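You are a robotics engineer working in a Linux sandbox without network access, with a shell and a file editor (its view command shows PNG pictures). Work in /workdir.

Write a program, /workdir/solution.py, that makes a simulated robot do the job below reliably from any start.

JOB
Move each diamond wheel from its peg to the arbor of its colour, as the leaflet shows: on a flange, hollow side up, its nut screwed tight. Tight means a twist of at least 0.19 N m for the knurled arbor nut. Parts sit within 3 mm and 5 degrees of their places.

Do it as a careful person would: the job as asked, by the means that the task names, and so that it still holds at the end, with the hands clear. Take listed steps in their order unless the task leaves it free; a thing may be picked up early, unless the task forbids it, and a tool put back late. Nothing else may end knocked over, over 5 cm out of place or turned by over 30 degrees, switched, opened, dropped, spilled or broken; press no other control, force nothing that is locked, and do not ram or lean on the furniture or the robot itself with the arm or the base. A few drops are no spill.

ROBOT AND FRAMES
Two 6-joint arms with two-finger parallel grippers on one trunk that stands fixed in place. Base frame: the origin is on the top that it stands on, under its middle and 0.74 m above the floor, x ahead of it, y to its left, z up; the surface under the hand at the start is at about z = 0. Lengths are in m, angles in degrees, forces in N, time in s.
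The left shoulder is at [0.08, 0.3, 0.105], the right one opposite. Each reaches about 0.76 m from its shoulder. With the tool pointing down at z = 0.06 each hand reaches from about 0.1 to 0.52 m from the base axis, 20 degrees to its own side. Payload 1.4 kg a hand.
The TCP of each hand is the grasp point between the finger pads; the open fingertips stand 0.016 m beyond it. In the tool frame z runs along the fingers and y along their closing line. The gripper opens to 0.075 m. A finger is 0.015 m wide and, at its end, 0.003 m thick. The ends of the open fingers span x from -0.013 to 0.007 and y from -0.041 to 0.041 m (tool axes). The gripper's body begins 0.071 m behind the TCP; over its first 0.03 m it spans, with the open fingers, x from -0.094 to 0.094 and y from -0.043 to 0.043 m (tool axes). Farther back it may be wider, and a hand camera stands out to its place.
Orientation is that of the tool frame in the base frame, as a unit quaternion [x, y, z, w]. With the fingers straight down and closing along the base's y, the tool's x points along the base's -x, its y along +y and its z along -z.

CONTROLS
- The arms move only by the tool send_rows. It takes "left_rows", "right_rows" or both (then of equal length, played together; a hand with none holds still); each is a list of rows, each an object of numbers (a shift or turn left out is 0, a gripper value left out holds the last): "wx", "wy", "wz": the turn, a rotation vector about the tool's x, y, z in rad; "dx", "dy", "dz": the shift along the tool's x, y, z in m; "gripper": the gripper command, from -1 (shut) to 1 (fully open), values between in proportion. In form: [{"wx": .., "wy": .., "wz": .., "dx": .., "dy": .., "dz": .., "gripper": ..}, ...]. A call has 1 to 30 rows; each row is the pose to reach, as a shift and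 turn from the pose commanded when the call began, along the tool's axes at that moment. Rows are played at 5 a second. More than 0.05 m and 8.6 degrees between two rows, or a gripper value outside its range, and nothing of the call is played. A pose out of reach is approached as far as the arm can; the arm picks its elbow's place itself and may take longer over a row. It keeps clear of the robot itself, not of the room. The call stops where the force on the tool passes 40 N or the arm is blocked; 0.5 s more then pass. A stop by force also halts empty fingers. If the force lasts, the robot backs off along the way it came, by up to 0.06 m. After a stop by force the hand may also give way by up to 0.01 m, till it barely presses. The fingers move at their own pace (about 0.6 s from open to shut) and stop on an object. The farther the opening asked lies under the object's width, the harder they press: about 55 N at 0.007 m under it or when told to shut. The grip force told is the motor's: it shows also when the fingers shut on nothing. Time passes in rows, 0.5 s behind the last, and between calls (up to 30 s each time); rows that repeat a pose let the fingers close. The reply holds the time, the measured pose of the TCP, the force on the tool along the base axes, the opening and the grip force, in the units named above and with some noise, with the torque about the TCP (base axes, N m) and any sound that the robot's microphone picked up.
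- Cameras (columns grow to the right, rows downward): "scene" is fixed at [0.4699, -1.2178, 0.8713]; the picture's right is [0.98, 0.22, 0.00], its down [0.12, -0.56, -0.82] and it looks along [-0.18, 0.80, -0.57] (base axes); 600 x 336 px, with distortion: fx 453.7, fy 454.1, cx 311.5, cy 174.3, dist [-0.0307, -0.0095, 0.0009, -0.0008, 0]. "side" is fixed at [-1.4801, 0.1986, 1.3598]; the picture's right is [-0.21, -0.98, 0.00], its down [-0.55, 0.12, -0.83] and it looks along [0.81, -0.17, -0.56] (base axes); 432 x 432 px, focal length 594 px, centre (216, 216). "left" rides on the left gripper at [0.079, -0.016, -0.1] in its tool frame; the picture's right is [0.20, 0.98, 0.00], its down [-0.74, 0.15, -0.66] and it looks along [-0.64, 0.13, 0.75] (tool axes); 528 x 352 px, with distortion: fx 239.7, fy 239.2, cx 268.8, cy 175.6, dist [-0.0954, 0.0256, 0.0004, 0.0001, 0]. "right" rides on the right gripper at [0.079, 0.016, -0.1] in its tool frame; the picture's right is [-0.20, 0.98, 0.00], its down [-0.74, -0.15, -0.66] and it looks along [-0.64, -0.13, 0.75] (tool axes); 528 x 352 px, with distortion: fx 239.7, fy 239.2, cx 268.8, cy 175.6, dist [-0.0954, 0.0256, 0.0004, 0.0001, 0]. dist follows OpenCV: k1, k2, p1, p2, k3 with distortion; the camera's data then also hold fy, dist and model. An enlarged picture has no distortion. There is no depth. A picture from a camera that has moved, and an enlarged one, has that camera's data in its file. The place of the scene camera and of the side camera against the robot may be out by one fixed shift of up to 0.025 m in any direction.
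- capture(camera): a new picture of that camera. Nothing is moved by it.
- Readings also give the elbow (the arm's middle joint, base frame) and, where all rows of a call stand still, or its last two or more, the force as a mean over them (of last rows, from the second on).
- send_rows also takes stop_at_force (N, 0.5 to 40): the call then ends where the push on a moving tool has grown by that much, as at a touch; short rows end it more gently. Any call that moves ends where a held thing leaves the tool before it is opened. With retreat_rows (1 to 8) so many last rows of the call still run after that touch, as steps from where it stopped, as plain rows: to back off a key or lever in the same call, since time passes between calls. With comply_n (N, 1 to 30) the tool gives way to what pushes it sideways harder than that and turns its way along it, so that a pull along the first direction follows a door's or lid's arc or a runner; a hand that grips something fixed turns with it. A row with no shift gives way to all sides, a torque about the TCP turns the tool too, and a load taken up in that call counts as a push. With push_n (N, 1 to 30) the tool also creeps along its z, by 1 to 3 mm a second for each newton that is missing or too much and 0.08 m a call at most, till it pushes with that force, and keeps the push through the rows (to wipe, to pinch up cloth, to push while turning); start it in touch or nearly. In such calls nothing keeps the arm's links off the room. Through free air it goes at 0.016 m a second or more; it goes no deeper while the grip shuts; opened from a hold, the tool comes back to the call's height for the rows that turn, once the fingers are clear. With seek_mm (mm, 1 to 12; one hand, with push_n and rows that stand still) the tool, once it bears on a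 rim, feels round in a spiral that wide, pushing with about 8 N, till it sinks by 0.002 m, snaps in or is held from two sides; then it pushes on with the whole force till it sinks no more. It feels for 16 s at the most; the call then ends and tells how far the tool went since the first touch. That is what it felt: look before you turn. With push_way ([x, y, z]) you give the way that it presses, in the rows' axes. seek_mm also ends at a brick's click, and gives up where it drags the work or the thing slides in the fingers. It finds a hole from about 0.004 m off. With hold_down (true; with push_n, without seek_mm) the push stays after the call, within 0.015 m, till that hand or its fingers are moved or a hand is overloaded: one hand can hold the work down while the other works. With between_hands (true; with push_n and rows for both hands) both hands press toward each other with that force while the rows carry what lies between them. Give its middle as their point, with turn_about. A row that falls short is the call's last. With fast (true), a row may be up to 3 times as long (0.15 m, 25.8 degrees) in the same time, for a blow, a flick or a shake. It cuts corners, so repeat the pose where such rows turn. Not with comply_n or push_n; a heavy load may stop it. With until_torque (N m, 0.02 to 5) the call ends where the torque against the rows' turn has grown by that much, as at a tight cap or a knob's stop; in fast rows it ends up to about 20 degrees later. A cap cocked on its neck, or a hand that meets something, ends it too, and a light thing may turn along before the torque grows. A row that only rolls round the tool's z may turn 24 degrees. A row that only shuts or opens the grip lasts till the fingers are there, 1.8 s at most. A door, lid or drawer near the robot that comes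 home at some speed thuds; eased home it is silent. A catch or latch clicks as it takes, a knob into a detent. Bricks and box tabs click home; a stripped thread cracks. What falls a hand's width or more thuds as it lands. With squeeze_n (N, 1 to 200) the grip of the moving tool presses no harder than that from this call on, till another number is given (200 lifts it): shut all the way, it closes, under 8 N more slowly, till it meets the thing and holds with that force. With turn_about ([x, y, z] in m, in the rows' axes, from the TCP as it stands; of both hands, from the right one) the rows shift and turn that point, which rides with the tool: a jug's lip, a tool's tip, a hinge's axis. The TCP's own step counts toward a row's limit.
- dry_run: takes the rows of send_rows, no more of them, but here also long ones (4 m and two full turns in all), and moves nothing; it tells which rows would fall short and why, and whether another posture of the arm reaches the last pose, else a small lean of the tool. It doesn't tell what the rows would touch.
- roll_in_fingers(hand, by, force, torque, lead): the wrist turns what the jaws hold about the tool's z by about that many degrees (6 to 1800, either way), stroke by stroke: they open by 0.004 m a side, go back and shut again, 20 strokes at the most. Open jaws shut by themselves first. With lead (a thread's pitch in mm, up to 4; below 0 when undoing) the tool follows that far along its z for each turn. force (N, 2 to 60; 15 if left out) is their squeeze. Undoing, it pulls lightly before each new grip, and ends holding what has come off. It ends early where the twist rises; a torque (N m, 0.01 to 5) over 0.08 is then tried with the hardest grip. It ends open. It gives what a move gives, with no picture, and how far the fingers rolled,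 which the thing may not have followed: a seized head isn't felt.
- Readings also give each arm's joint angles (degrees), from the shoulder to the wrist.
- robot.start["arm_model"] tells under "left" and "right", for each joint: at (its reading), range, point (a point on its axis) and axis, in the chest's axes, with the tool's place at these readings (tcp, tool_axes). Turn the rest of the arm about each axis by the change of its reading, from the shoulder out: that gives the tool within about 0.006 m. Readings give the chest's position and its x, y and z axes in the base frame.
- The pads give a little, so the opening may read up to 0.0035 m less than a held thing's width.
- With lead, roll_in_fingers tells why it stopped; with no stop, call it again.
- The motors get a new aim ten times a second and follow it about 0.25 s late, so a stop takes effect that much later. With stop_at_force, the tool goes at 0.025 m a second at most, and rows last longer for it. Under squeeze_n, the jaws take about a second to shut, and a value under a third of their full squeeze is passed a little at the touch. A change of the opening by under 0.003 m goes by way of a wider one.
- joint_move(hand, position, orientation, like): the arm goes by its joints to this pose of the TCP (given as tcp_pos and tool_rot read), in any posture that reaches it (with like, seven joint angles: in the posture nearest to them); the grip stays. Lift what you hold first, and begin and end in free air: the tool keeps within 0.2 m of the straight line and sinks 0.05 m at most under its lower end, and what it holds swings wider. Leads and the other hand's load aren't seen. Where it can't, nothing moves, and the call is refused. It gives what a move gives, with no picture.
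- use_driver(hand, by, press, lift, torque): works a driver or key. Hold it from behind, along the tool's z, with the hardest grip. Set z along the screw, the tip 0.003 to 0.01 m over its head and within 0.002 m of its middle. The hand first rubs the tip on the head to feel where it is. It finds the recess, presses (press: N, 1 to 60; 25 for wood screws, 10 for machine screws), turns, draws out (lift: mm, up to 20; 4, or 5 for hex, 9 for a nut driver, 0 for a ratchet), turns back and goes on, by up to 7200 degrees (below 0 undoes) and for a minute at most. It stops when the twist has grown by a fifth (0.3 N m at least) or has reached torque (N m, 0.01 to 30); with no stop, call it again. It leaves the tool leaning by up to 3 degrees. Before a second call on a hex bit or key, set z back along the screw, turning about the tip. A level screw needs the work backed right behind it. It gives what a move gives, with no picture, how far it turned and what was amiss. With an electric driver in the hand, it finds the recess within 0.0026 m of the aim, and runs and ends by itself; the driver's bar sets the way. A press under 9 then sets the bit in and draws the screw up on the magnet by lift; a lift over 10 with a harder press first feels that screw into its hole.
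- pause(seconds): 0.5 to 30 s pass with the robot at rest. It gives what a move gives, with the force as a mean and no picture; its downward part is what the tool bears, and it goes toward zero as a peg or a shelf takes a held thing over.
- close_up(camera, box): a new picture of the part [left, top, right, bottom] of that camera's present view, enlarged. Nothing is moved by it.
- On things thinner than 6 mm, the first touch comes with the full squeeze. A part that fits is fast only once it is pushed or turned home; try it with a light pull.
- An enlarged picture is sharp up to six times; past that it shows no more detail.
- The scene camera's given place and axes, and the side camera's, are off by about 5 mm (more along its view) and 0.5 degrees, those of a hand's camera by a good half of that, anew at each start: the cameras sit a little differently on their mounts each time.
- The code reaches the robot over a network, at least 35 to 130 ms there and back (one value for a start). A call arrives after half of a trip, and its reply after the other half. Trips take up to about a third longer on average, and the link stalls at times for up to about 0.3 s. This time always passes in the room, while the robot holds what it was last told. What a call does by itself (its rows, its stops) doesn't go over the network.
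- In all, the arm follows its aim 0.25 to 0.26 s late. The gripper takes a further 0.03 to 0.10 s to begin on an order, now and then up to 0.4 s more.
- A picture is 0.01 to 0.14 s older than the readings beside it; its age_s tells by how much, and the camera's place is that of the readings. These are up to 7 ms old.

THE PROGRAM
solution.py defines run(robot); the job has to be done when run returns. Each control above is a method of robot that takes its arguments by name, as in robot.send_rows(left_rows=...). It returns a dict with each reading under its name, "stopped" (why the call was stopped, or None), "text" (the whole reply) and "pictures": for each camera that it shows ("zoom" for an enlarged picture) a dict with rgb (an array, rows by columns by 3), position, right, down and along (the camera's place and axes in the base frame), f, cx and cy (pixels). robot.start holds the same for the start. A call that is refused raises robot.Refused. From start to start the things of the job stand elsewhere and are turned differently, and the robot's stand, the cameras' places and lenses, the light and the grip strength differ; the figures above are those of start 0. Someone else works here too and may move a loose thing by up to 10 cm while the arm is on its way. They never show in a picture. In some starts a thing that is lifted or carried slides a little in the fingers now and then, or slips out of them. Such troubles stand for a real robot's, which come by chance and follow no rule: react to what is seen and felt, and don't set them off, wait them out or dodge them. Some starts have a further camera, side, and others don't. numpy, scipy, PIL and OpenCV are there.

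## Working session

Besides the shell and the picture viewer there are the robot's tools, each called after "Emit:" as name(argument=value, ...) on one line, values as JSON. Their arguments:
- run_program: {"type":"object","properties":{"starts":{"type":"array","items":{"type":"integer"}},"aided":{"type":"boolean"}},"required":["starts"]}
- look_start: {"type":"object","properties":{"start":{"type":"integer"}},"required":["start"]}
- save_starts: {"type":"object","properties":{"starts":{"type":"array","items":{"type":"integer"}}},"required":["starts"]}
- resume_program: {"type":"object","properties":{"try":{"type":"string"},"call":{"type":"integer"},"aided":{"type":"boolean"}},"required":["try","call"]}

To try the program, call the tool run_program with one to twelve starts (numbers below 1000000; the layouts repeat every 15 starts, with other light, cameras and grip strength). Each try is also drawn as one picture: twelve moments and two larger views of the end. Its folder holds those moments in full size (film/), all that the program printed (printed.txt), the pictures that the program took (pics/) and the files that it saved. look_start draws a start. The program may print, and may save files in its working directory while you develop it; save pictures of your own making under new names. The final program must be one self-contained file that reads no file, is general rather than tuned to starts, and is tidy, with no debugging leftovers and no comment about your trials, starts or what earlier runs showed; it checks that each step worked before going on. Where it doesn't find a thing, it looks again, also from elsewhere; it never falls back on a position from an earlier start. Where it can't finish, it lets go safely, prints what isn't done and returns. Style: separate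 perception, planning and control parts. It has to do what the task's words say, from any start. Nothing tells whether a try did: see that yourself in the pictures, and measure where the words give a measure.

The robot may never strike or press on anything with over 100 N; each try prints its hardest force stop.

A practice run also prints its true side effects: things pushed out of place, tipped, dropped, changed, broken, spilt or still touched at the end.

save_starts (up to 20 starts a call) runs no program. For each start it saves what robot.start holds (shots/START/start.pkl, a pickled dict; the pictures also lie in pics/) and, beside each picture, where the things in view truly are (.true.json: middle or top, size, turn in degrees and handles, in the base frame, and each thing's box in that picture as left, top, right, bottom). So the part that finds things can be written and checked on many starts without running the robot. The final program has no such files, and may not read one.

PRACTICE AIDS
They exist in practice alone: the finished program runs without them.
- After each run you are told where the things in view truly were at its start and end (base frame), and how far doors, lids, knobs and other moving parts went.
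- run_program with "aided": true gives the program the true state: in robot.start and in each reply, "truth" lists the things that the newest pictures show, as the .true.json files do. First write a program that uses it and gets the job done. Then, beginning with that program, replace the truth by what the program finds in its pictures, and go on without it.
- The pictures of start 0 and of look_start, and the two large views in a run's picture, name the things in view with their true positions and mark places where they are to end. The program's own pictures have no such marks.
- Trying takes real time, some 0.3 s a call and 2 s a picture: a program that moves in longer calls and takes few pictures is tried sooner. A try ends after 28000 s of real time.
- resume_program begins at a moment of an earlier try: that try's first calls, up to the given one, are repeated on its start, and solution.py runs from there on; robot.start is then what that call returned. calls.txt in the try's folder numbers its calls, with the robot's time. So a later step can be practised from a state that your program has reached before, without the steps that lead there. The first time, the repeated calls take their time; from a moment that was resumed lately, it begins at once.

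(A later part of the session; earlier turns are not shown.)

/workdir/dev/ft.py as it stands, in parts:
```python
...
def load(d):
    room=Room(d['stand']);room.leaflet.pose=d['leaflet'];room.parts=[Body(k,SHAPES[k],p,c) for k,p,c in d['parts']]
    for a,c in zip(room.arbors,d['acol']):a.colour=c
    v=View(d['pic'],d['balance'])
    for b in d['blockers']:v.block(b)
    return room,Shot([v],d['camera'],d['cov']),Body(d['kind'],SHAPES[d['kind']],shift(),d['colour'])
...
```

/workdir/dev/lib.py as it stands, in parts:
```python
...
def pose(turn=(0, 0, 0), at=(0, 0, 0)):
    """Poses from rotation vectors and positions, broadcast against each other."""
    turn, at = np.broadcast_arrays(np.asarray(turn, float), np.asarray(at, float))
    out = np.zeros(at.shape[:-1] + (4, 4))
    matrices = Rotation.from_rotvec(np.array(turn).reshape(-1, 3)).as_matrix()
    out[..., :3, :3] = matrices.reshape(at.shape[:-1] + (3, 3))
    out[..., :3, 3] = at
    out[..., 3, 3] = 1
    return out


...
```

Emit:
run_program(starts=[120,121,122,123,124,125,126,127,128,129,130,131])

```text
start 120: the program ran to its end; ended at 891 s after 535 calls; force stops 0; side effects: none; picture: runs/029_start120/film.png
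truly, at the start (base frame, m): backing flange middle [0.295, 0.209, 0.007], turned 123.0 degrees; green diamond wheel middle [0.414, -0.088, 0.038], turned -45.0 degrees; backing flange middle [0.142, -0.189, 0.007], turned 21.0 degrees; red diamond wheel middle [0.506, -0.18, 0.038], turned -45.0 degrees; backing flange middle [0.117, -0.043, 0.007], turned 101.0 degrees; blue diamond wheel middle [0.322, 0.004, 0.038], turned -45.0 degrees; knurled arbor nut middle [0.454, -0.438, 0.022], turned -40.0 degrees; knurled arbor nut middle [0.231, -0.302, 0.022], turned 4.0 degrees; knurled arbor nut middle [0.591, -0.288, 0.022], turned 117.0 degrees; clamp disc middle [0.643, -0.481, 0.013], turned -5.0 degrees; wheel magazine leaflet middle [0.541, 0.04, 0.133], turned -46.0 degrees; grinding segment middle [0.695, -0.613, 0.049], turned 45.0 degrees; grinding segment middle [0.722, -0.586, 0.049], turned 45.0 degrees; grinding segment middle [0.75, -0.558, 0.049], turned 45.0 degrees
truly, at the end (base frame, m): backing flange middle [0.219, -0.099, 0.035], turned 108.0 degrees; green diamond wheel middle [0.219, -0.099, 0.056], turned -22.0 degrees; backing flange middle [0.403, -0.283, 0.035], turned 14.0 degrees; red diamond wheel middle [0.311, -0.191, 0.056], turned -62.0 degrees; backing flange middle [0.311, -0.191, 0.035], turned 161.0 degrees; blue diamond wheel middle [0.403, -0.282, 0.056], turned -92.0 degrees; knurled arbor nut middle [0.311, -0.191, 0.072], turned -3.0 degrees; knurled arbor nut middle [0.403, -0.283, 0.072], turned 79.0 degrees; knurled arbor nut middle [0.219, -0.099, 0.072], turned 124.0 degrees

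start 121: the program ran to its end; ended at 3177 s after 1963 calls; force stops 0; side effects: none; picture: runs/029_start121/film.png
truly, at the start (base frame, m): backing flange middle [0.102, 0.039, 0.007], turned -13.0 degrees; green diamond wheel middle [0.449, -0.053, 0.038], turned -45.0 degrees; backing flange middle [0.378, 0.241, 0.007], turned -52.0 degrees; red diamond wheel middle [0.541, -0.145, 0.038], turned -45.0 degrees; backing flange middle [0.195, 0.177, 0.007], turned -77.0 degrees; blue diamond wheel middle [0.357, 0.039, 0.038], turned -45.0 degrees; knurled arbor nut middle [0.509, -0.216, 0.022], turned 140.0 degrees; knurled arbor nut middle [0.622, -0.262, 0.022], turned 162.0 degrees; knurled arbor nut middle [0.318, -0.301, 0.022], turned 102.0 degrees; clamp disc middle [0.679, -0.445, 0.013], turned -5.0 degrees; wheel magazine leaflet middle [0.603, 0.018, 0.133], turned -47.0 degrees; grinding segment middle [0.758, -0.55, 0.049], turned 45.0 degrees
truly, at the end (base frame, m): green diamond wheel middle [0.449, -0.053, 0.038], turned -45.0 degrees; backing flange middle [0.346, -0.155, 0.035], turned 152.0 degrees; red diamond wheel middle [0.347, -0.156, 0.056], turned -32.0 degrees; backing flange middle [0.438, -0.247, 0.035], turned -145.0 degrees; blue diamond wheel middle [0.438, -0.248, 0.056], turned -62.0 degrees; knurled arbor nut middle [0.438, -0.247, 0.072], turned 88.0 degrees; knurled arbor nut middle [0.622, -0.262, 0.022], turned 162.0 degrees; knurled arbor nut middle [0.346, -0.156, 0.072], turned 139.0 degrees
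Setback: no flange can be brought to its arbor.
Setback: no flange can be brought to its arbor.
Setback: no flange can be brought to its arbor.
Setback: no flange can be brought to its arbor.
Setback: no flange can be brought to its arbor.
Setback: no wheel can be brought to its arbor.
Setback: no wheel can be brought to its arbor.
Setback: no wheel can be brought to its arbor.
Setback: no wheel can be brought to its arbor.
Setback: no wheel can be brought to its arbor.
Setback: no nut can be brought to its arbor.
Setback: no nut can be brought to its arbor.
Setback: no nut can be brought to its arbor.
Setback: no nut can be brought to its arbor.
Setback: no nut can be brought to its arbor.
Not done: the flange of the green arbor.
Not done: the wheel of the green arbor.
Not done: the nut of the green arbor.

start 122: the program ran to its end; ended at 994 s after 505 calls; force stops 1, the hardest at 40 N; side effects: none; picture: runs/029_start122/film.png
truly, at the start (base frame, m): backing flange middle [0.145, -0.199, 0.007], turned 21.0 degrees; green diamond wheel middle [0.449, -0.053, 0.038], turned -45.0 degrees; backing flange middle [0.109, 0.032, 0.007], turned 135.0 degrees; red diamond wheel middle [0.541, -0.145, 0.038], turned -45.0 degrees; backing flange middle [0.061, 0.134, 0.007], turned 172.0 degrees; blue diamond wheel middle [0.357, 0.039, 0.038], turned -45.0 degrees; knurled arbor nut middle [0.379, -0.418, 0.022], turned -180.0 degrees; knurled arbor nut middle [0.231, -0.297, 0.022], turned 84.0 degrees; knurled arbor nut middle [0.616, -0.311, 0.022], turned 155.0 degrees; wheel magazine leaflet middle [0.558, 0.089, 0.133], turned -42.0 degrees; clamp disc middle [0.679, -0.445, 0.013], turned -5.0 degrees; grinding segment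 middle [0.73, -0.578, 0.049], turned 45.0 degrees
truly, at the end (base frame, m): backing flange middle [0.439, -0.247, 0.035], turned 28.0 degrees; green diamond wheel middle [0.254, -0.064, 0.056], turned -28.0 degrees; backing flange middle [0.346, -0.156, 0.035], turned 180.0 degrees; red diamond wheel middle [0.346, -0.156, 0.056], turned -3.0 degrees; backing flange middle [0.255, -0.064, 0.035], turned 127.0 degrees; blue diamond wheel middle [0.438, -0.247, 0.056], turned -41.0 degrees; knurled arbor nut middle [0.346, -0.156, 0.072], turned -127.0 degrees; knurled arbor nut middle [0.438, -0.247, 0.072], turned 47.0 degrees; knurled arbor nut middle [0.255, -0.064, 0.072], turned -46.0 degrees
Setback: the right arm finds no free way.
Setback: the right arm finds no free way.
Setback: the right arm was stopped: stopped in row 10 (right hand): the force on the tool passed its limit at 40 N (the readings are from after the stop); the commanded pose is now the measured one.

start 123: the program ran to its end; ended at 975 s after 556 calls; force stops 0; side effects: none; picture: runs/029_start123/film.png
truly, at the start (base frame, m): backing flange middle [0.338, 0.208, 0.007], turned 78.0 degrees; green diamond wheel middle [0.414, -0.088, 0.038], turned -45.0 degrees; backing flange middle [0.124, -0.013, 0.007], turned 104.0 degrees; red diamond wheel middle [0.506, -0.18, 0.038], turned -45.0 degrees; backing flange middle [0.251, 0.243, 0.007], turned -150.0 degrees; blue diamond wheel middle [0.322, 0.004, 0.038], turned -45.0 degrees; knurled arbor nut middle [0.202, -0.235, 0.022], turned 137.0 degrees; knurled arbor nut middle [0.623, -0.304, 0.022], turned 166.0 degrees; knurled arbor nut middle [0.3, -0.457, 0.022], turned -110.0 degrees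; clamp disc middle [0.643, -0.481, 0.013], turned -5.0 degrees; wheel magazine leaflet middle [0.542, 0.023, 0.133], turned -47.0 degrees; grinding segment middle [0.722, -0.586, 0.049], turned 45.0 degrees; grinding segment middle [0.695, -0.613, 0.049], turned 45.0 degrees
truly, at the end (base frame, m): backing flange middle [0.219, -0.099, 0.035], turned -118.0 degrees; green diamond wheel middle [0.219, -0.099, 0.056], turned 3.0 degrees; backing flange middle [0.403, -0.283, 0.035], turned 29.0 degrees; red diamond wheel middle [0.311, -0.191, 0.056], turned -42.0 degrees; backing flange middle [0.311, -0.191, 0.035], turned 165.0 degrees; blue diamond wheel middle [0.403, -0.283, 0.056], turned -86.0 degrees; knurled arbor nut middle [0.403, -0.283, 0.072], turned 145.0 degrees; knurled arbor nut middle [0.219, -0.099, 0.072], turned -140.0 degrees; knurled arbor nut middle [0.311, -0.191, 0.072], turned -49.0 degrees
Setback: the left arm finds no free way.

start 124: the program ran to its end; ended at 906 s after 473 calls; force stops 0; side effects: none; picture: runs/029_start124/film.png
truly, at the start (base frame, m): backing flange middle [0.23, -0.236, 0.007], turned -160.0 degrees; green diamond wheel middle [0.414, -0.088, 0.038], turned -45.0 degrees; backing flange middle [0.17, 0.116, 0.007], turned -54.0 degrees; red diamond wheel middle [0.505, -0.179, 0.038], turned -45.0 degrees; backing flange middle [0.198, 0.03, 0.007], turned 3.0 degrees; blue diamond wheel middle [0.322, 0.004, 0.038], turned -45.0 degrees; knurled arbor nut middle [0.581, -0.273, 0.022], turned -133.0 degrees; knurled arbor nut middle [0.571, -0.35, 0.022], turned 53.0 degrees; knurled arbor nut middle [0.666, -0.23, 0.022], turned -82.0 degrees; wheel magazine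 leaflet middle [0.551, 0.049, 0.133], turned -45.0 degrees; clamp disc middle [0.643, -0.481, 0.013], turned -5.0 degrees; grinding segment middle [0.695, -0.613, 0.049], turned 45.0 degrees; grinding segment middle [0.722, -0.586, 0.049], turned 45.0 degrees
truly, at the end (base frame, m): backing flange middle [0.403, -0.283, 0.035], turned 134.0 degrees; green diamond wheel middle [0.219, -0.099, 0.056], turned -26.0 degrees; backing flange middle [0.219, -0.099, 0.035], turned -76.0 degrees; red diamond wheel middle [0.311, -0.19, 0.056], turned -64.0 degrees; backing flange middle [0.311, -0.191, 0.035], turned -26.0 degrees; blue diamond wheel middle [0.403, -0.283, 0.056], turned -98.0 degrees; knurled arbor nut middle [0.403, -0.283, 0.072], turned -133.0 degrees; knurled arbor nut middle [0.219, -0.099, 0.072], turned 121.0 degrees; knurled arbor nut middle [0.311, -0.191, 0.072], turned -60.0 degrees
Setback: the nut does not show clearly in the fingers.

start 125: the program ran to its end; ended at 1008 s after 507 calls; force stops 0; side effects: none; picture: runs/029_start125/film.png
truly, at the start (base frame, m): backing flange middle [0.117, -0.084, 0.007], turned -151.0 degrees; green diamond wheel middle [0.449, -0.053, 0.038], turned -45.0 degrees; backing flange middle [0.073, 0.132, 0.007], turned -176.0 degrees; red diamond wheel middle [0.541, -0.145, 0.038], turned -45.0 degrees; backing flange middle [0.368, 0.209, 0.007], turned 85.0 degrees; blue diamond wheel middle [0.357, 0.039, 0.038], turned -45.0 degrees; knurled arbor nut middle [0.242, -0.296, 0.022], turned 49.0 degrees; knurled arbor nut middle [0.537, -0.315, 0.022], turned 24.0 degrees; knurled arbor nut middle [0.623, -0.328, 0.022], turned 36.0 degrees; clamp disc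 middle [0.679, -0.445, 0.013], turned -5.0 degrees; wheel magazine leaflet middle [0.606, 0.042, 0.133], turned -44.0 degrees; grinding segment middle [0.73, -0.578, 0.049], turned 45.0 degrees; grinding segment middle [0.758, -0.55, 0.049], turned 45.0 degrees
truly, at the end (base frame, m): backing flange middle [0.438, -0.247, 0.035], turned 143.0 degrees; green diamond wheel middle [0.254, -0.064, 0.056], turned -7.0 degrees; backing flange middle [0.346, -0.156, 0.035], turned 109.0 degrees; red diamond wheel middle [0.346, -0.156, 0.056], turned 32.0 degrees; backing flange middle [0.255, -0.064, 0.035], turned -99.0 degrees; blue diamond wheel middle [0.439, -0.248, 0.056], turned -60.0 degrees; knurled arbor nut middle [0.438, -0.247, 0.072], turned 79.0 degrees; knurled arbor nut middle [0.346, -0.156, 0.072], turned 159.0 degrees; knurled arbor nut middle [0.255, -0.064, 0.072], turned 96.0 degrees

start 126: the program ran to its end; ended at 901 s after 451 calls; force stops 0; side effects: none; picture: runs/029_start126/film.png
truly, at the start (base frame, m): backing flange middle [0.237, 0.167, 0.007], turned -16.0 degrees; green diamond wheel middle [0.414, -0.088, 0.038], turned -45.0 degrees; backing flange middle [0.188, 0.035, 0.007], turned -134.0 degrees; red diamond wheel middle [0.506, -0.18, 0.038], turned -45.0 degrees; backing flange middle [0.138, -0.242, 0.007], turned -63.0 degrees; blue diamond wheel middle [0.322, 0.004, 0.038], turned -45.0 degrees; knurled arbor nut middle [0.57, -0.367, 0.022], turned 83.0 degrees; knurled arbor nut middle [0.247, -0.447, 0.022], turned -91.0 degrees; knurled arbor nut middle [0.656, -0.314, 0.022], turned 136.0 degrees; wheel magazine leaflet middle [0.55, 0.032, 0.133], turned -48.0 degrees
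truly, at the end (base frame, m): backing flange middle [0.219, -0.099, 0.035], turned 81.0 degrees; green diamond wheel middle [0.219, -0.1, 0.056], turned -41.0 degrees; backing flange middle [0.311, -0.191, 0.035], turned -175.0 degrees; red diamond wheel middle [0.311, -0.191, 0.056], turned -77.0 degrees; backing flange middle [0.403, -0.283, 0.035], turned -131.0 degrees; blue diamond wheel middle [0.403, -0.283, 0.056], turned -99.0 degrees; knurled arbor nut middle [0.311, -0.191, 0.072], turned 102.0 degrees; knurled arbor nut middle [0.403, -0.283, 0.072], turned -105.0 degrees; knurled arbor nut middle [0.219, -0.099, 0.072], turned -172.0 degrees

start 127: the program ran to its end; ended at 939 s after 462 calls; force stops 0; side effects: none; picture: runs/029_start127/film.png
truly, at the start (base frame, m): backing flange middle [0.148, 0.008, 0.007], turned -160.0 degrees; green diamond wheel middle [0.449, -0.053, 0.038], turned -45.0 degrees; backing flange middle [0.159, 0.125, 0.007], turned 158.0 degrees; red diamond wheel middle [0.541, -0.145, 0.038], turned -45.0 degrees; backing flange middle [0.308, 0.157, 0.007], turned -42.0 degrees; blue diamond wheel middle [0.357, 0.039, 0.038], turned -45.0 degrees; knurled arbor nut middle [0.73, -0.264, 0.022], turned -34.0 degrees; knurled arbor nut middle [0.351, -0.354, 0.022], turned 55.0 degrees; knurled arbor nut middle [0.586, -0.26, 0.022], turned 47.0 degrees; clamp disc middle [0.679, -0.445, 0.013], turned -5.0 degrees; wheel magazine leaflet middle [0.592, 0.075, 0.133], turned -45.0 degrees; grinding segment middle [0.73, -0.578, 0.049], turned 45.0 degrees; grinding segment middle [0.758, -0.55, 0.049], turned 45.0 degrees
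truly, at the end (base frame, m): backing flange middle [0.438, -0.247, 0.035], turned 133.0 degrees; green diamond wheel middle [0.254, -0.063, 0.056], turned -40.0 degrees; backing flange middle [0.347, -0.155, 0.035], turned 142.0 degrees; red diamond wheel middle [0.346, -0.155, 0.056], turned -100.0 degrees; backing flange middle [0.254, -0.064, 0.035], turned -117.0 degrees; blue diamond wheel middle [0.438, -0.247, 0.056], turned -97.0 degrees; knurled arbor nut middle [0.255, -0.064, 0.072], turned 26.0 degrees; knurled arbor nut middle [0.438, -0.247, 0.072], turned 70.0 degrees; knurled arbor nut middle [0.346, -0.156, 0.072], turned 55.0 degrees
Setback: the fingers did not get to the nut.

start 128: the program ran to its end; ended at 911 s after 466 calls; force stops 0; side effects: none; picture: runs/029_start128/film.png
truly, at the start (base frame, m): backing flange middle [0.182, 0.044, 0.007], turned 139.0 degrees; green diamond wheel middle [0.414, -0.088, 0.038], turned -45.0 degrees; backing flange middle [0.07, -0.097, 0.007], turned -141.0 degrees; red diamond wheel middle [0.506, -0.18, 0.038], turned -45.0 degrees; backing flange middle [0.207, 0.151, 0.007], turned -178.0 degrees; blue diamond wheel middle [0.322, 0.004, 0.038], turned -45.0 degrees; knurled arbor nut middle [0.389, -0.458, 0.022], turned -5.0 degrees; knurled arbor nut middle [0.532, -0.3, 0.022], turned -19.0 degrees; knurled arbor nut middle [0.678, -0.204, 0.022], turned -139.0 degrees; clamp disc middle [0.643, -0.481, 0.013], turned -5.0 degrees; wheel magazine leaflet middle [0.521, 0.05, 0.133], turned -47.0 degrees; grinding segment middle [0.695, -0.613, 0.049], turned 45.0 degrees; grinding segment middle [0.722, -0.586, 0.049], turned 45.0 degrees; grinding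 segment middle [0.75, -0.558, 0.049], turned 45.0 degrees
truly, at the end (base frame, m): backing flange middle [0.311, -0.191, 0.035], turned 87.0 degrees; green diamond wheel middle [0.219, -0.099, 0.056], turned -29.0 degrees; backing flange middle [0.403, -0.283, 0.035], turned -171.0 degrees; red diamond wheel middle [0.311, -0.191, 0.056], turned -56.0 degrees; backing flange middle [0.219, -0.099, 0.035], turned 159.0 degrees; blue diamond wheel middle [0.403, -0.283, 0.056], turned -98.0 degrees; knurled arbor nut middle [0.403, -0.283, 0.072], turned 17.0 degrees; knurled arbor nut middle [0.311, -0.191, 0.072], turned -93.0 degrees; knurled arbor nut middle [0.219, -0.099, 0.072], turned -101.0 degrees

start 129: the program ran to its end; ended at 843 s after 435 calls; force stops 0; side effects: none; picture: runs/029_start129/film.png
truly, at the start (base frame, m): backing flange middle [0.087, 0.545, 0.007], turned -145.0 degrees; green diamond wheel middle [0.38, 0.295, 0.038], turned -90.0 degrees; backing flange middle [0.315, 0.284, 0.007], turned -12.0 degrees; red diamond wheel middle [0.38, 0.165, 0.038], turned -90.0 degrees; backing flange middle [0.185, 0.557, 0.007], turned 33.0 degrees; blue diamond wheel middle [0.38, 0.425, 0.038], turned -90.0 degrees; knurled arbor nut middle [0.489, -0.043, 0.022], turned 13.0 degrees; knurled arbor nut middle [0.097, 0.091, 0.022], turned 101.0 degrees; knurled arbor nut middle [0.154, 0.19, 0.022], turned 159.0 degrees; grinding segment middle [0.402, -0.275, 0.049], turned 0.0 degrees; grinding segment middle [0.363, -0.275, 0.049], turned 0.0 degrees; grinding segment middle [0.324, -0.275, 0.049], turned 0.0 degrees; grinding segment middle [0.285, -0.275, 0.049], turned 0.0 degrees; segment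 holder middle [0.305, -0.275, 0.011], turned -90.0 degrees; wheel magazine leaflet middle [0.548, 0.345, 0.133], turned -91.0 degrees; grinding segment middle [0.246, -0.275, 0.049], turned 0.0 degrees
truly, at the end (base frame, m): backing flange middle [0.235, 0.425, 0.035], turned 170.0 degrees; green diamond wheel middle [0.235, 0.424, 0.056], turned -49.0 degrees; backing flange middle [0.235, 0.165, 0.035], turned -57.0 degrees; red diamond wheel middle [0.235, 0.295, 0.056], turned -50.0 degrees; backing flange middle [0.235, 0.295, 0.035], turned -27.0 degrees; blue diamond wheel middle [0.235, 0.165, 0.056], turned -155.0 degrees; knurled arbor nut middle [0.235, 0.295, 0.072], turned 80.0 degrees; knurled arbor nut middle [0.235, 0.165, 0.072], turned 130.0 degrees; knurled arbor nut middle [0.235, 0.425, 0.072], turned -156.0 degrees; wedge holder middle [0.305, -0.666, 0.009], turned -90.0 degrees

start 130: the program ran to its end; ended at 883 s after 463 calls; force stops 0; side effects: none; picture: runs/029_start130/film.png
truly, at the start (base frame, m): backing flange middle [0.11, -0.019, 0.007], turned -15.0 degrees; green diamond wheel middle [0.414, -0.088, 0.038], turned -45.0 degrees; backing flange middle [0.2, 0.182, 0.007], turned 158.0 degrees; red diamond wheel middle [0.506, -0.18, 0.038], turned -45.0 degrees; backing flange middle [0.143, -0.145, 0.007], turned -176.0 degrees; blue diamond wheel middle [0.322, 0.004, 0.038], turned -45.0 degrees; knurled arbor nut middle [0.239, -0.286, 0.022], turned -133.0 degrees; knurled arbor nut middle [0.619, -0.327, 0.022], turned -89.0 degrees; knurled arbor nut middle [0.497, -0.423, 0.022], turned -10.0 degrees; wheel magazine leaflet middle [0.572, -0.004, 0.133], turned -46.0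 degrees; clamp disc middle [0.643, -0.481, 0.013], turned -5.0 degrees
truly, at the end (base frame, m): backing flange middle [0.311, -0.191, 0.035], turned -38.0 degrees; green diamond wheel middle [0.219, -0.099, 0.056], turned -34.0 degrees; red diamond wheel middle [0.311, -0.191, 0.056], turned -12.0 degrees; backing flange middle [0.402, -0.283, 0.035], turned 154.0 degrees; blue diamond wheel middle [0.403, -0.283, 0.056], turned -85.0 degrees; knurled arbor nut middle [0.403, -0.283, 0.072], turned -118.0 degrees; knurled arbor nut middle [0.219, -0.099, 0.072], turned -28.0 degrees; knurled arbor nut middle [0.311, -0.191, 0.072], turned 27.0 degrees

start 131: the program ran to its end; ended at 890 s after 473 calls; force stops 0; side effects: none; picture: runs/029_start131/film.png
truly, at the start (base frame, m): backing flange middle [0.133, 0.039, 0.007], turned 119.0 degrees; green diamond wheel middle [0.378, -0.053, 0.038], turned -45.0 degrees; backing flange middle [0.048, 0.149, 0.007], turned -99.0 degrees; red diamond wheel middle [0.47, -0.145, 0.038], turned -45.0 degrees; backing flange middle [0.144, -0.194, 0.007], turned 15.0 degrees; blue diamond wheel middle [0.286, 0.039, 0.038], turned -45.0 degrees; knurled arbor nut middle [0.62, -0.261, 0.022], turned -116.0 degrees; knurled arbor nut middle [0.486, -0.336, 0.022], turned 18.0 degrees; knurled arbor nut middle [0.381, -0.371, 0.022], turned 125.0 degrees; clamp disc middle [0.608, -0.445, 0.013], turned -5.0 degrees; wheel magazine leaflet middle [0.517, 0.024, 0.133], turned -45.0 degrees; grinding segment middle [0.659, -0.578, 0.049], turned 45.0 degrees; grinding segment middle [0.687, -0.55, 0.049], turned 45.0 degrees; segment holder middle [0.728, -0.509, 0.011], turned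 -45.0 degrees; grinding segment middle [0.797, -0.44, 0.049], turned 45.0 degrees
truly, at the end (base frame, m): backing flange middle [0.184, -0.063, 0.035], turned 81.0 degrees; green diamond wheel middle [0.184, -0.064, 0.056], turned -27.0 degrees; backing flange middle [0.275, -0.156, 0.035], turned -171.0 degrees; red diamond wheel middle [0.276, -0.156, 0.056], turned 6.0 degrees; backing flange middle [0.367, -0.248, 0.035], turned -68.0 degrees; blue diamond wheel middle [0.367, -0.248, 0.056], turned -80.0 degrees; knurled arbor nut middle [0.276, -0.156, 0.072], turned -78.0 degrees; knurled arbor nut middle [0.184, -0.064, 0.072], turned 145.0 degrees; knurled arbor nut middle [0.368, -0.247, 0.072], turned 147.0 degrees
Setback: the right arm finds no free way.
Setback: the right arm finds no free way.
Setback: the right arm finds no free way.
```

View /workdir/runs/029_start121/film.png

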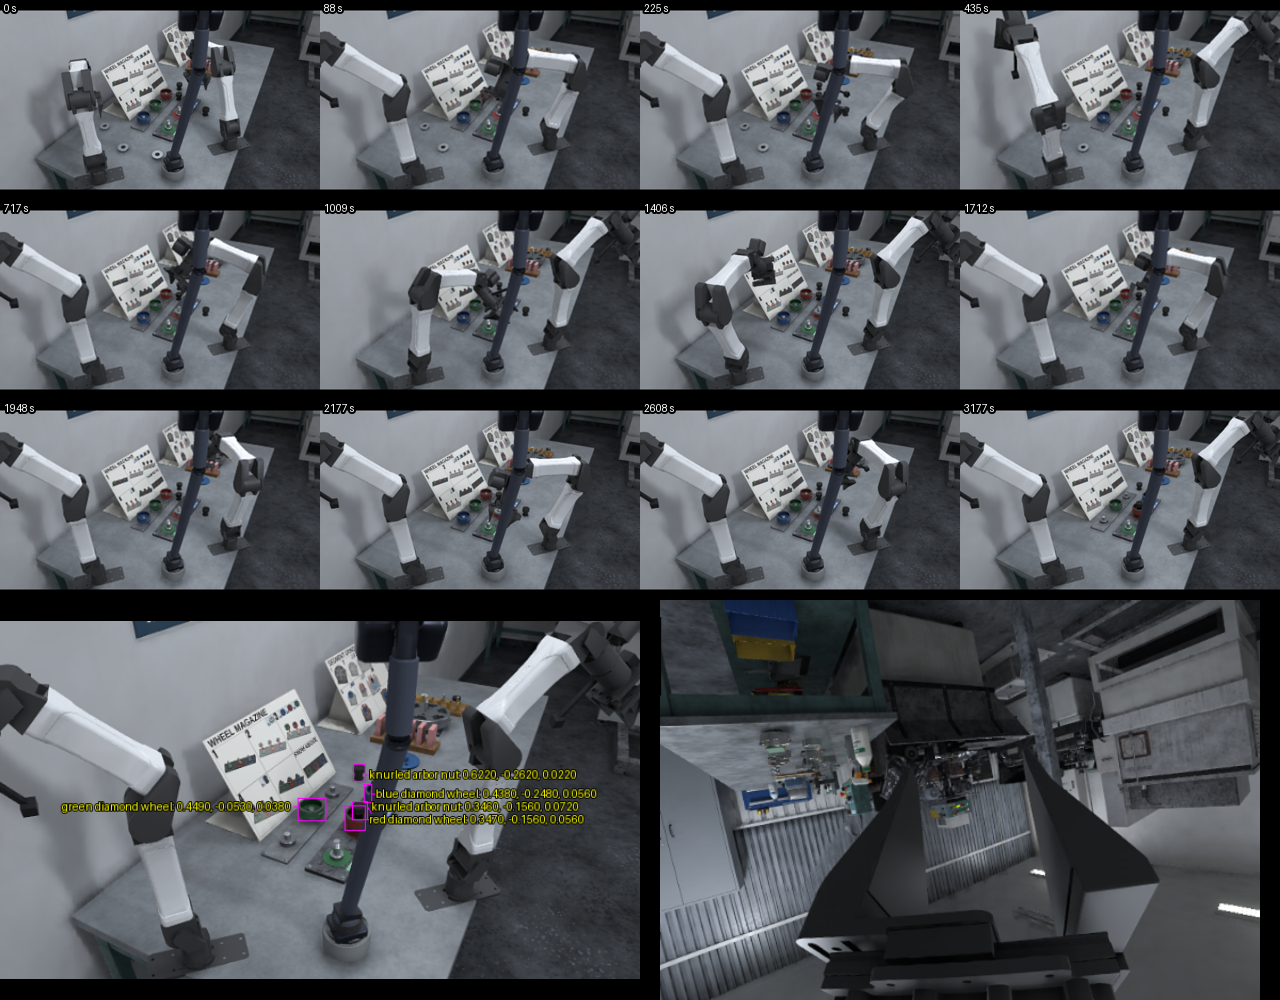

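```bash
cd /workdir; cp solution.py old/solution_029.py; ls runs/029_start121 runs/029_start121/film; ls runs/029_start121/pics | wc -l; ls runs/029_start121/pics | head -40; cat res; cat dev/stub.py | head -150
```

```text
runs/029_start121:
calls.txt
film
film.png
pics
printed.txt
solution.py

runs/029_start121/film:
00_0s.png
01_88s.png
02_225s.png
03_435s.png
04_717s.png
05_1009s.png
06_1406s.png
07_1712s.png
08_1948s.png
09_2177s.png
10_2608s.png
11_3177s.png
2976
000_left.json
000_left.png
000_right.json
000_right.png
000_scene.json
000_scene.png
000_side.json
000_side.png
004_scene.json
004_scene.png
005_zoom.json
005_zoom.png
006_zoom.json
006_zoom.png
007_zoom.json
007_zoom.png
008_zoom.json
008_zoom.png
009_zoom.json
009_zoom.png
010_zoom.json
010_zoom.png
011_zoom.json
011_zoom.png
012_zoom.json
012_zoom.png
013_zoom.json
013_zoom.png
014_zoom.json
014_zoom.png
015_zoom.json
015_zoom.png
016_zoom.json
016_zoom.png
017_zoom.json
017_zoom.png
018_zoom.json
018_zoom.png
019_zoom.json
019_zoom.png
#!/bin/sh
printf 'import sys;sys.path.insert(0,"/workdir/dev")\nimport wrap\ndef run(r):wrap.resume(r,"%s",%s,"%s",%s)\n' $1 $2 $3 $4 > /workdir/solution.py
import sys;sys.path.insert(0,"/workdir/dev")
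from wrap import run
```

```bash
cd /workdir && python - <<'P'
import cv2,glob,numpy as np
fs=sorted(glob.glob('runs/029_start121/film/*.png'))
ims=[cv2.imread(f) for f in fs[:6]]
print(ims[0].shape)
ims=[cv2.resize(i[100:,:520],None,fx=1.5,fy=1.5) for i in ims]
cv2.imwrite('/tmp/a.png',np.vstack([np.hstack(ims[i:i+2]) for i in (0,2,4)]))
P
grep -n -v -E "capture|close_up|dry_run" runs/029_start121/calls.txt | head -120 | cut -c1-150
```

```text
(400, 640, 3)
1:1 5.0 s pause
2:2 6.1 s pause
20:20 11.0 s joint_move
22:22 16.9 s send_rows
23:23 17.8 s joint_move
25:25 21.1 s send_rows
30:30 25.5 s send_rows
35:35 29.3 s send_rows
40:40 32.4 s send_rows
42:42 35.0 s send_rows
44:44 41.5 s send_rows
51:51 51.8 s send_rows
58:58 65.1 s send_rows
107:107 135.3 s send_rows
114:114 149.4 s send_rows
121:121 161.8 s send_rows
128:128 173.0 s send_rows
177:177 239.4 s send_rows
178:178 243.0 s send_rows
183:183 250.2 s send_rows
190:190 263.4 s send_rows
192:192 268.2 s send_rows
193:193 272.3 s send_rows
202:202 285.9 s send_rows
211:211 297.9 s send_rows
220:220 309.3 s send_rows
227:227 321.8 s send_rows
234:234 336.7 s send_rows
283:283 410.4 s send_rows
290:290 422.9 s send_rows
297:297 434.8 s send_rows
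298:298 438.8 s send_rows
300:300 445.7 s send_rows
307:307 458.5 s send_rows
356:356 525.3 s send_rows
363:363 536.1 s send_rows
369:369 544.8 s send_rows
371:371 550.9 s send_rows
374:374 553.4 s send_rows
375:375 556.0 s send_rows
376:376 558.0 s send_rows
377:377 559.9 s send_rows
378:378 562.0 s send_rows
379:379 563.7 s send_rows
380:380 566.3 s send_rows
382:382 571.6 s send_rows
383:383 575.6 s send_rows
386:386 578.2 s send_rows
389:389 580.6 s send_rows
390:390 582.6 s send_rows
391:391 584.5 s send_rows
392:392 587.4 s send_rows
393:393 590.0 s send_rows
394:394 591.1 s send_rows
395:395 594.4 s send_rows
399:399 602.2 s send_rows
400:400 603.4 s send_rows
402:402 612.6 s send_rows
405:405 617.2 s send_rows
406:406 619.2 s send_rows
407:407 621.2 s send_rows
408:408 623.0 s send_rows
409:409 625.6 s send_rows
411:411 632.3 s send_rows
412:412 636.7 s send_rows
415:415 640.1 s send_rows
416:416 641.3 s send_rows
417:417 643.9 s send_rows
421:421 651.0 s send_rows
422:422 655.6 s send_rows
423:423 656.6 s send_rows
425:425 662.0 s send_rows
426:426 666.4 s send_rows
429:429 669.1 s send_rows
430:430 671.7 s send_rows
431:431 673.7 s send_rows
432:432 675.7 s send_rows
433:433 677.5 s send_rows
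434:434 680.1 s send_rows
436:436 686.9 s send_rows
439:439 689.4 s send_rows
442:442 692.1 s send_rows
443:443 694.1 s send_rows
444:444 697.0 s send_rows
445:445 699.5 s send_rows
446:446 700.8 s send_rows
447:447 703.9 s send_rows
451:451 709.3 s send_rows
458:458 723.0 s send_rows
459:459 728.4 s send_rows
508:508 793.0 s send_rows
515:515 804.2 s send_rows
522:522 816.8 s send_rows
529:529 829.3 s send_rows
578:578 901.0 s send_rows
585:585 913.2 s send_rows
586:586 917.2 s send_rows
591:591 925.4 s send_rows
593:593 930.5 s send_rows
594:594 934.7 s send_rows
601:601 946.4 s send_rows
602:602 950.1 s send_rows
651:651 1019.0 s send_rows
658:658 1030.3 s send_rows
659:659 1034.0 s send_rows
666:666 1047.6 s send_rows
667:667 1052.6 s send_rows
669:669 1057.6 s send_rows
670:670 1062.0 s send_rows
677:677 1073.1 s send_rows
726:726 1139.3 s send_rows
733:733 1151.2 s send_rows
740:740 1162.3 s send_rows
747:747 1172.7 s send_rows
796:796 1241.5 s send_rows
803:803 1254.1 s send_rows
804:804 1259.3 s send_rows
811:811 1273.2 s send_rows
818:818 1285.0 s send_rows
867:867 1352.5 s send_rows
```

View /tmp/a.png

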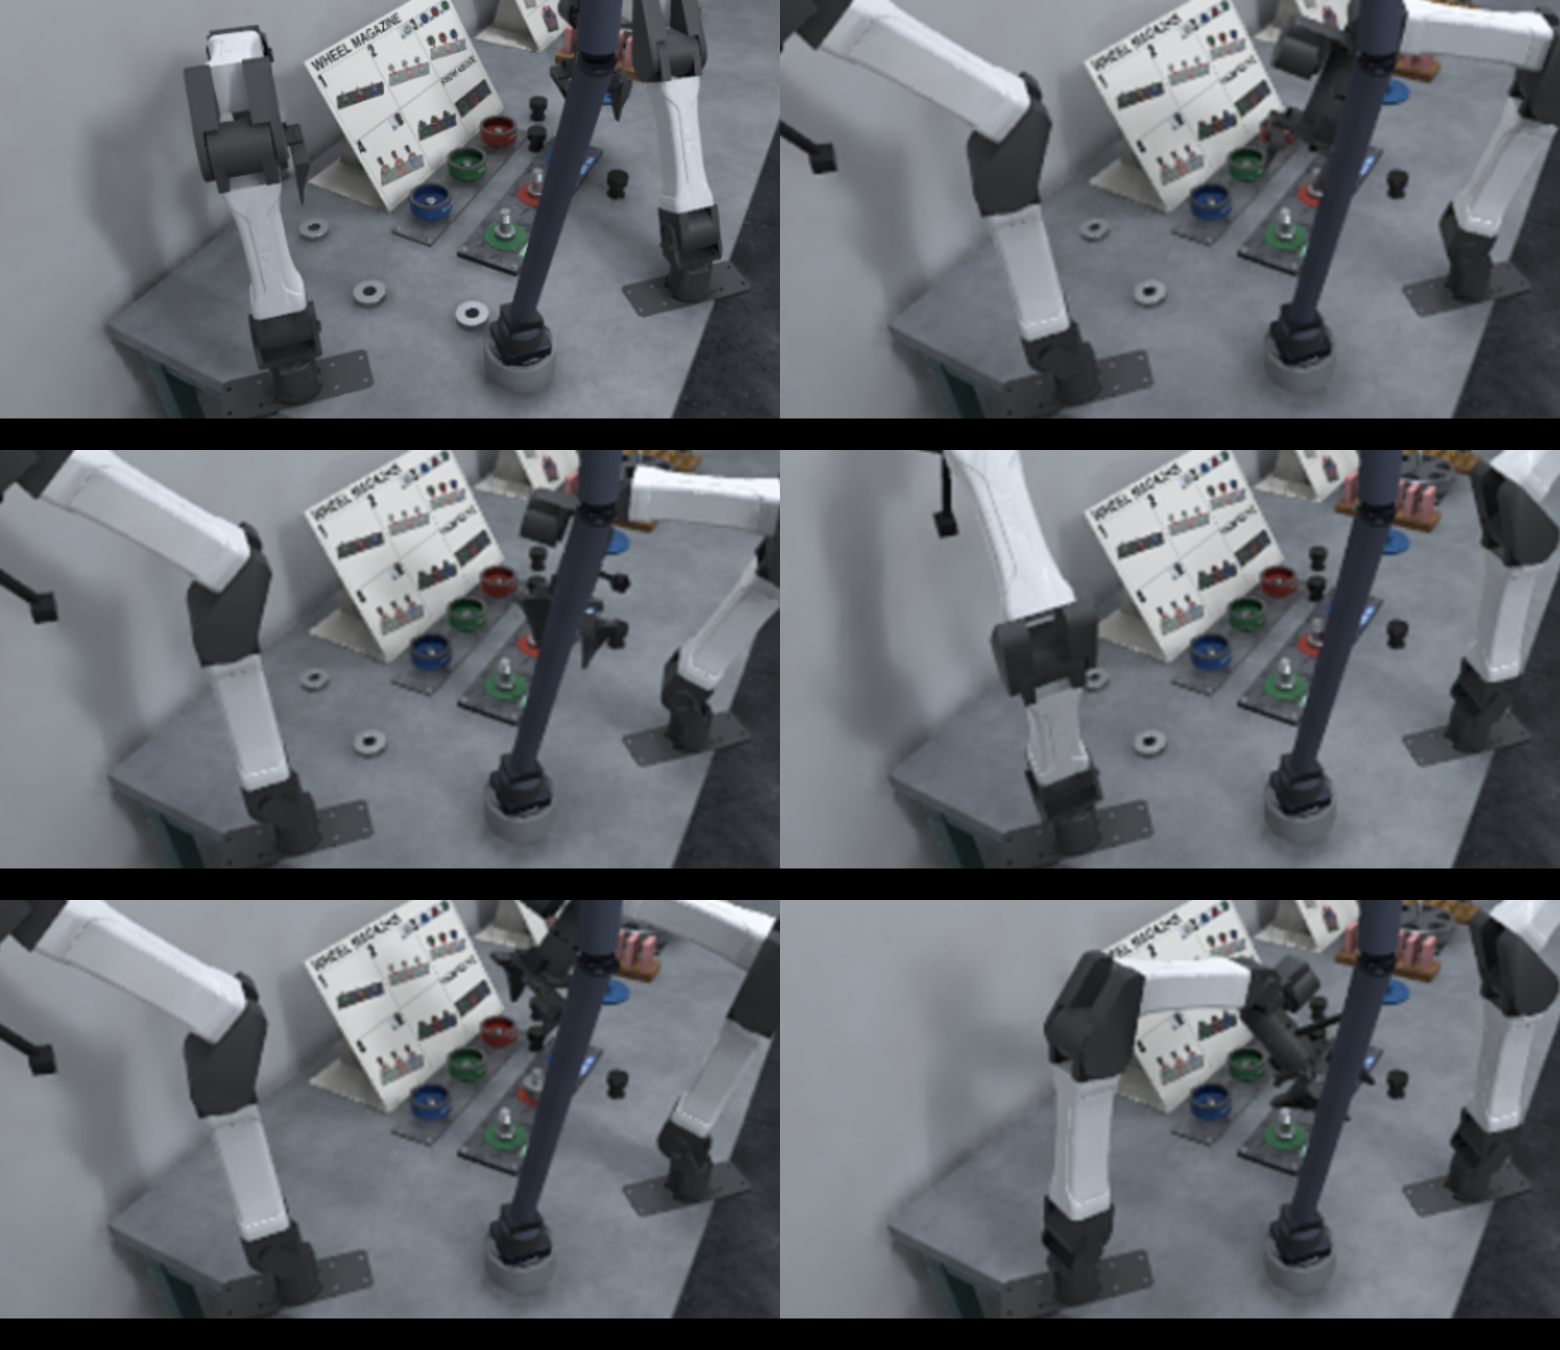

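```bash
cd /workdir && python - <<'P'
import cv2,glob,json,numpy as np
out=[]
for f in sorted(glob.glob('runs/029_start121/pics/*.json'),key=lambda s:int(s.split('/')[-1].split('_')[0])):
    j=json.load(open(f))
    if 'position' not in j: 
        print(j.keys());break
    p=np.array([0.09,-0.02,0.01])-j['position']
    z=p@j['along']
    if z<=0: continue
    fx=j.get('f',j.get('fx'))
    u=fx*(p@j['right'])/z+j['cx'];v=fx*(p@j['down'])/z+j['cy']
    im=None
    n=f.split('/')[-1]
    if int(n.split('_')[0])>700: break
    im=cv2.imread(f[:-4]+'png')
    h,w=im.shape[:2]
    if 20<u<w-20 and 20<v<h-20:
        r=fx*0.12/z
        M=np.array([[130/r,0,130-130*u/r],[0,130/r,130-130*v/r]])
        c=cv2.warpAffine(im,M,(260,260),flags=cv2.INTER_AREA)
        cv2.putText(c,n[:-5],(2,12),0,0.45,(0,255,255),1)
        out.append((n,c,fx/z))
print(len(out),[(n,int(s)) for n,c,s in out])
sel=[c for n,c,s in out if s>900][:30]
while len(sel)%6: sel.append(sel[0]*0)
cv2.imwrite('/tmp/a.png',np.vstack([np.hstack(sel[i:i+6]) for i in range(0,len(sel),6)]))
P
```

```text
100 [('000_scene.json', 416), ('000_side.json', 299), ('004_scene.json', 416), ('005_zoom.json', 880), ('008_zoom.json', 2048), ('010_zoom.json', 2056), ('013_zoom.json', 799), ('020_side.json', 299), ('051_right.json', 1351), ('052_zoom.json', 3375), ('053_right.json', 1350), ('055_zoom.json', 4164), ('059_right.json', 1027), ('069_right.json', 865), ('073_zoom.json', 3569), ('075_scene.json', 416), ('076_zoom.json', 880), ('082_zoom.json', 799), ('085_zoom.json', 2061), ('100_side.json', 299), ('102_zoom.json', 818), ('105_zoom.json', 1504), ('108_zoom.json', 779), ('111_zoom.json', 1486), ('113_zoom.json', 1486), ('146_right.json', 906), ('154_right.json', 902), ('159_scene.json', 416), ('160_zoom.json', 880),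 ('165_zoom.json', 799), ('170_zoom.json', 2061), ('182_side.json', 299), ('183_zoom.json', 818), ('186_zoom.json', 1486), ('189_zoom.json', 779), ('193_zoom.json', 1504), ('263_left.json', 913), ('270_left.json', 710), ('272_zoom.json', 3172), ('276_scene.json', 416), ('277_zoom.json', 880), ('282_zoom.json', 799), ('298_side.json', 299), ('299_zoom.json', 818), ('302_zoom.json', 1504), ('303_zoom.json', 1486), ('304_zoom.json', 779), ('308_zoom.json', 1486), ('330_left.json', 605), ('349_right.json', 625), ('354_scene.json', 416), ('355_zoom.json', 880), ('360_zoom.json', 799), ('363_zoom.json', 2061), ('376_side.json', 299), ('377_zoom.json', 818), ('380_zoom.json', 1504), ('381_zoom.json', 1504), ('382_zoom.json', 779), ('383_zoom.json', 1504), ('459_left.json', 1397), ('464_left.json', 1389), ('465_zoom.json', 3344), ('500_right.json', 800), ('503_zoom.json', 3222), ('509_right.json', 955), ('514_scene.json', 416), ('515_zoom.json', 880), ('520_zoom.json', 799), ('535_side.json', 299), ('536_zoom.json', 818), ('540_zoom.json', 1504), ('541_zoom.json', 779), ('545_zoom.json', 1504), ('556_zoom.json', 1486), ('559_right.json', 835), ('586_scene.json', 416), ('587_zoom.json', 880), ('592_zoom.json', 799), ('607_side.json', 299), ('608_zoom.json', 818), ('610_zoom.json', 1486), ('612_zoom.json', 1504), ('613_zoom.json', 779), ('615_zoom.json', 1504), ('627_zoom.json', 1486), ('631_right.json', 678), ('648_left.json', 663), ('650_zoom.json', 2830), ('651_zoom.json', 2915), ('656_left.json', 827), ('661_scene.json', 416), ('662_zoom.json', 880), ('667_zoom.json', 799), ('682_side.json', 299), ('683_zoom.json', 818), ('685_zoom.json', 1504), ('687_zoom.json', 1504), ('688_zoom.json', 779), ('690_zoom.json', 1504)]
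```

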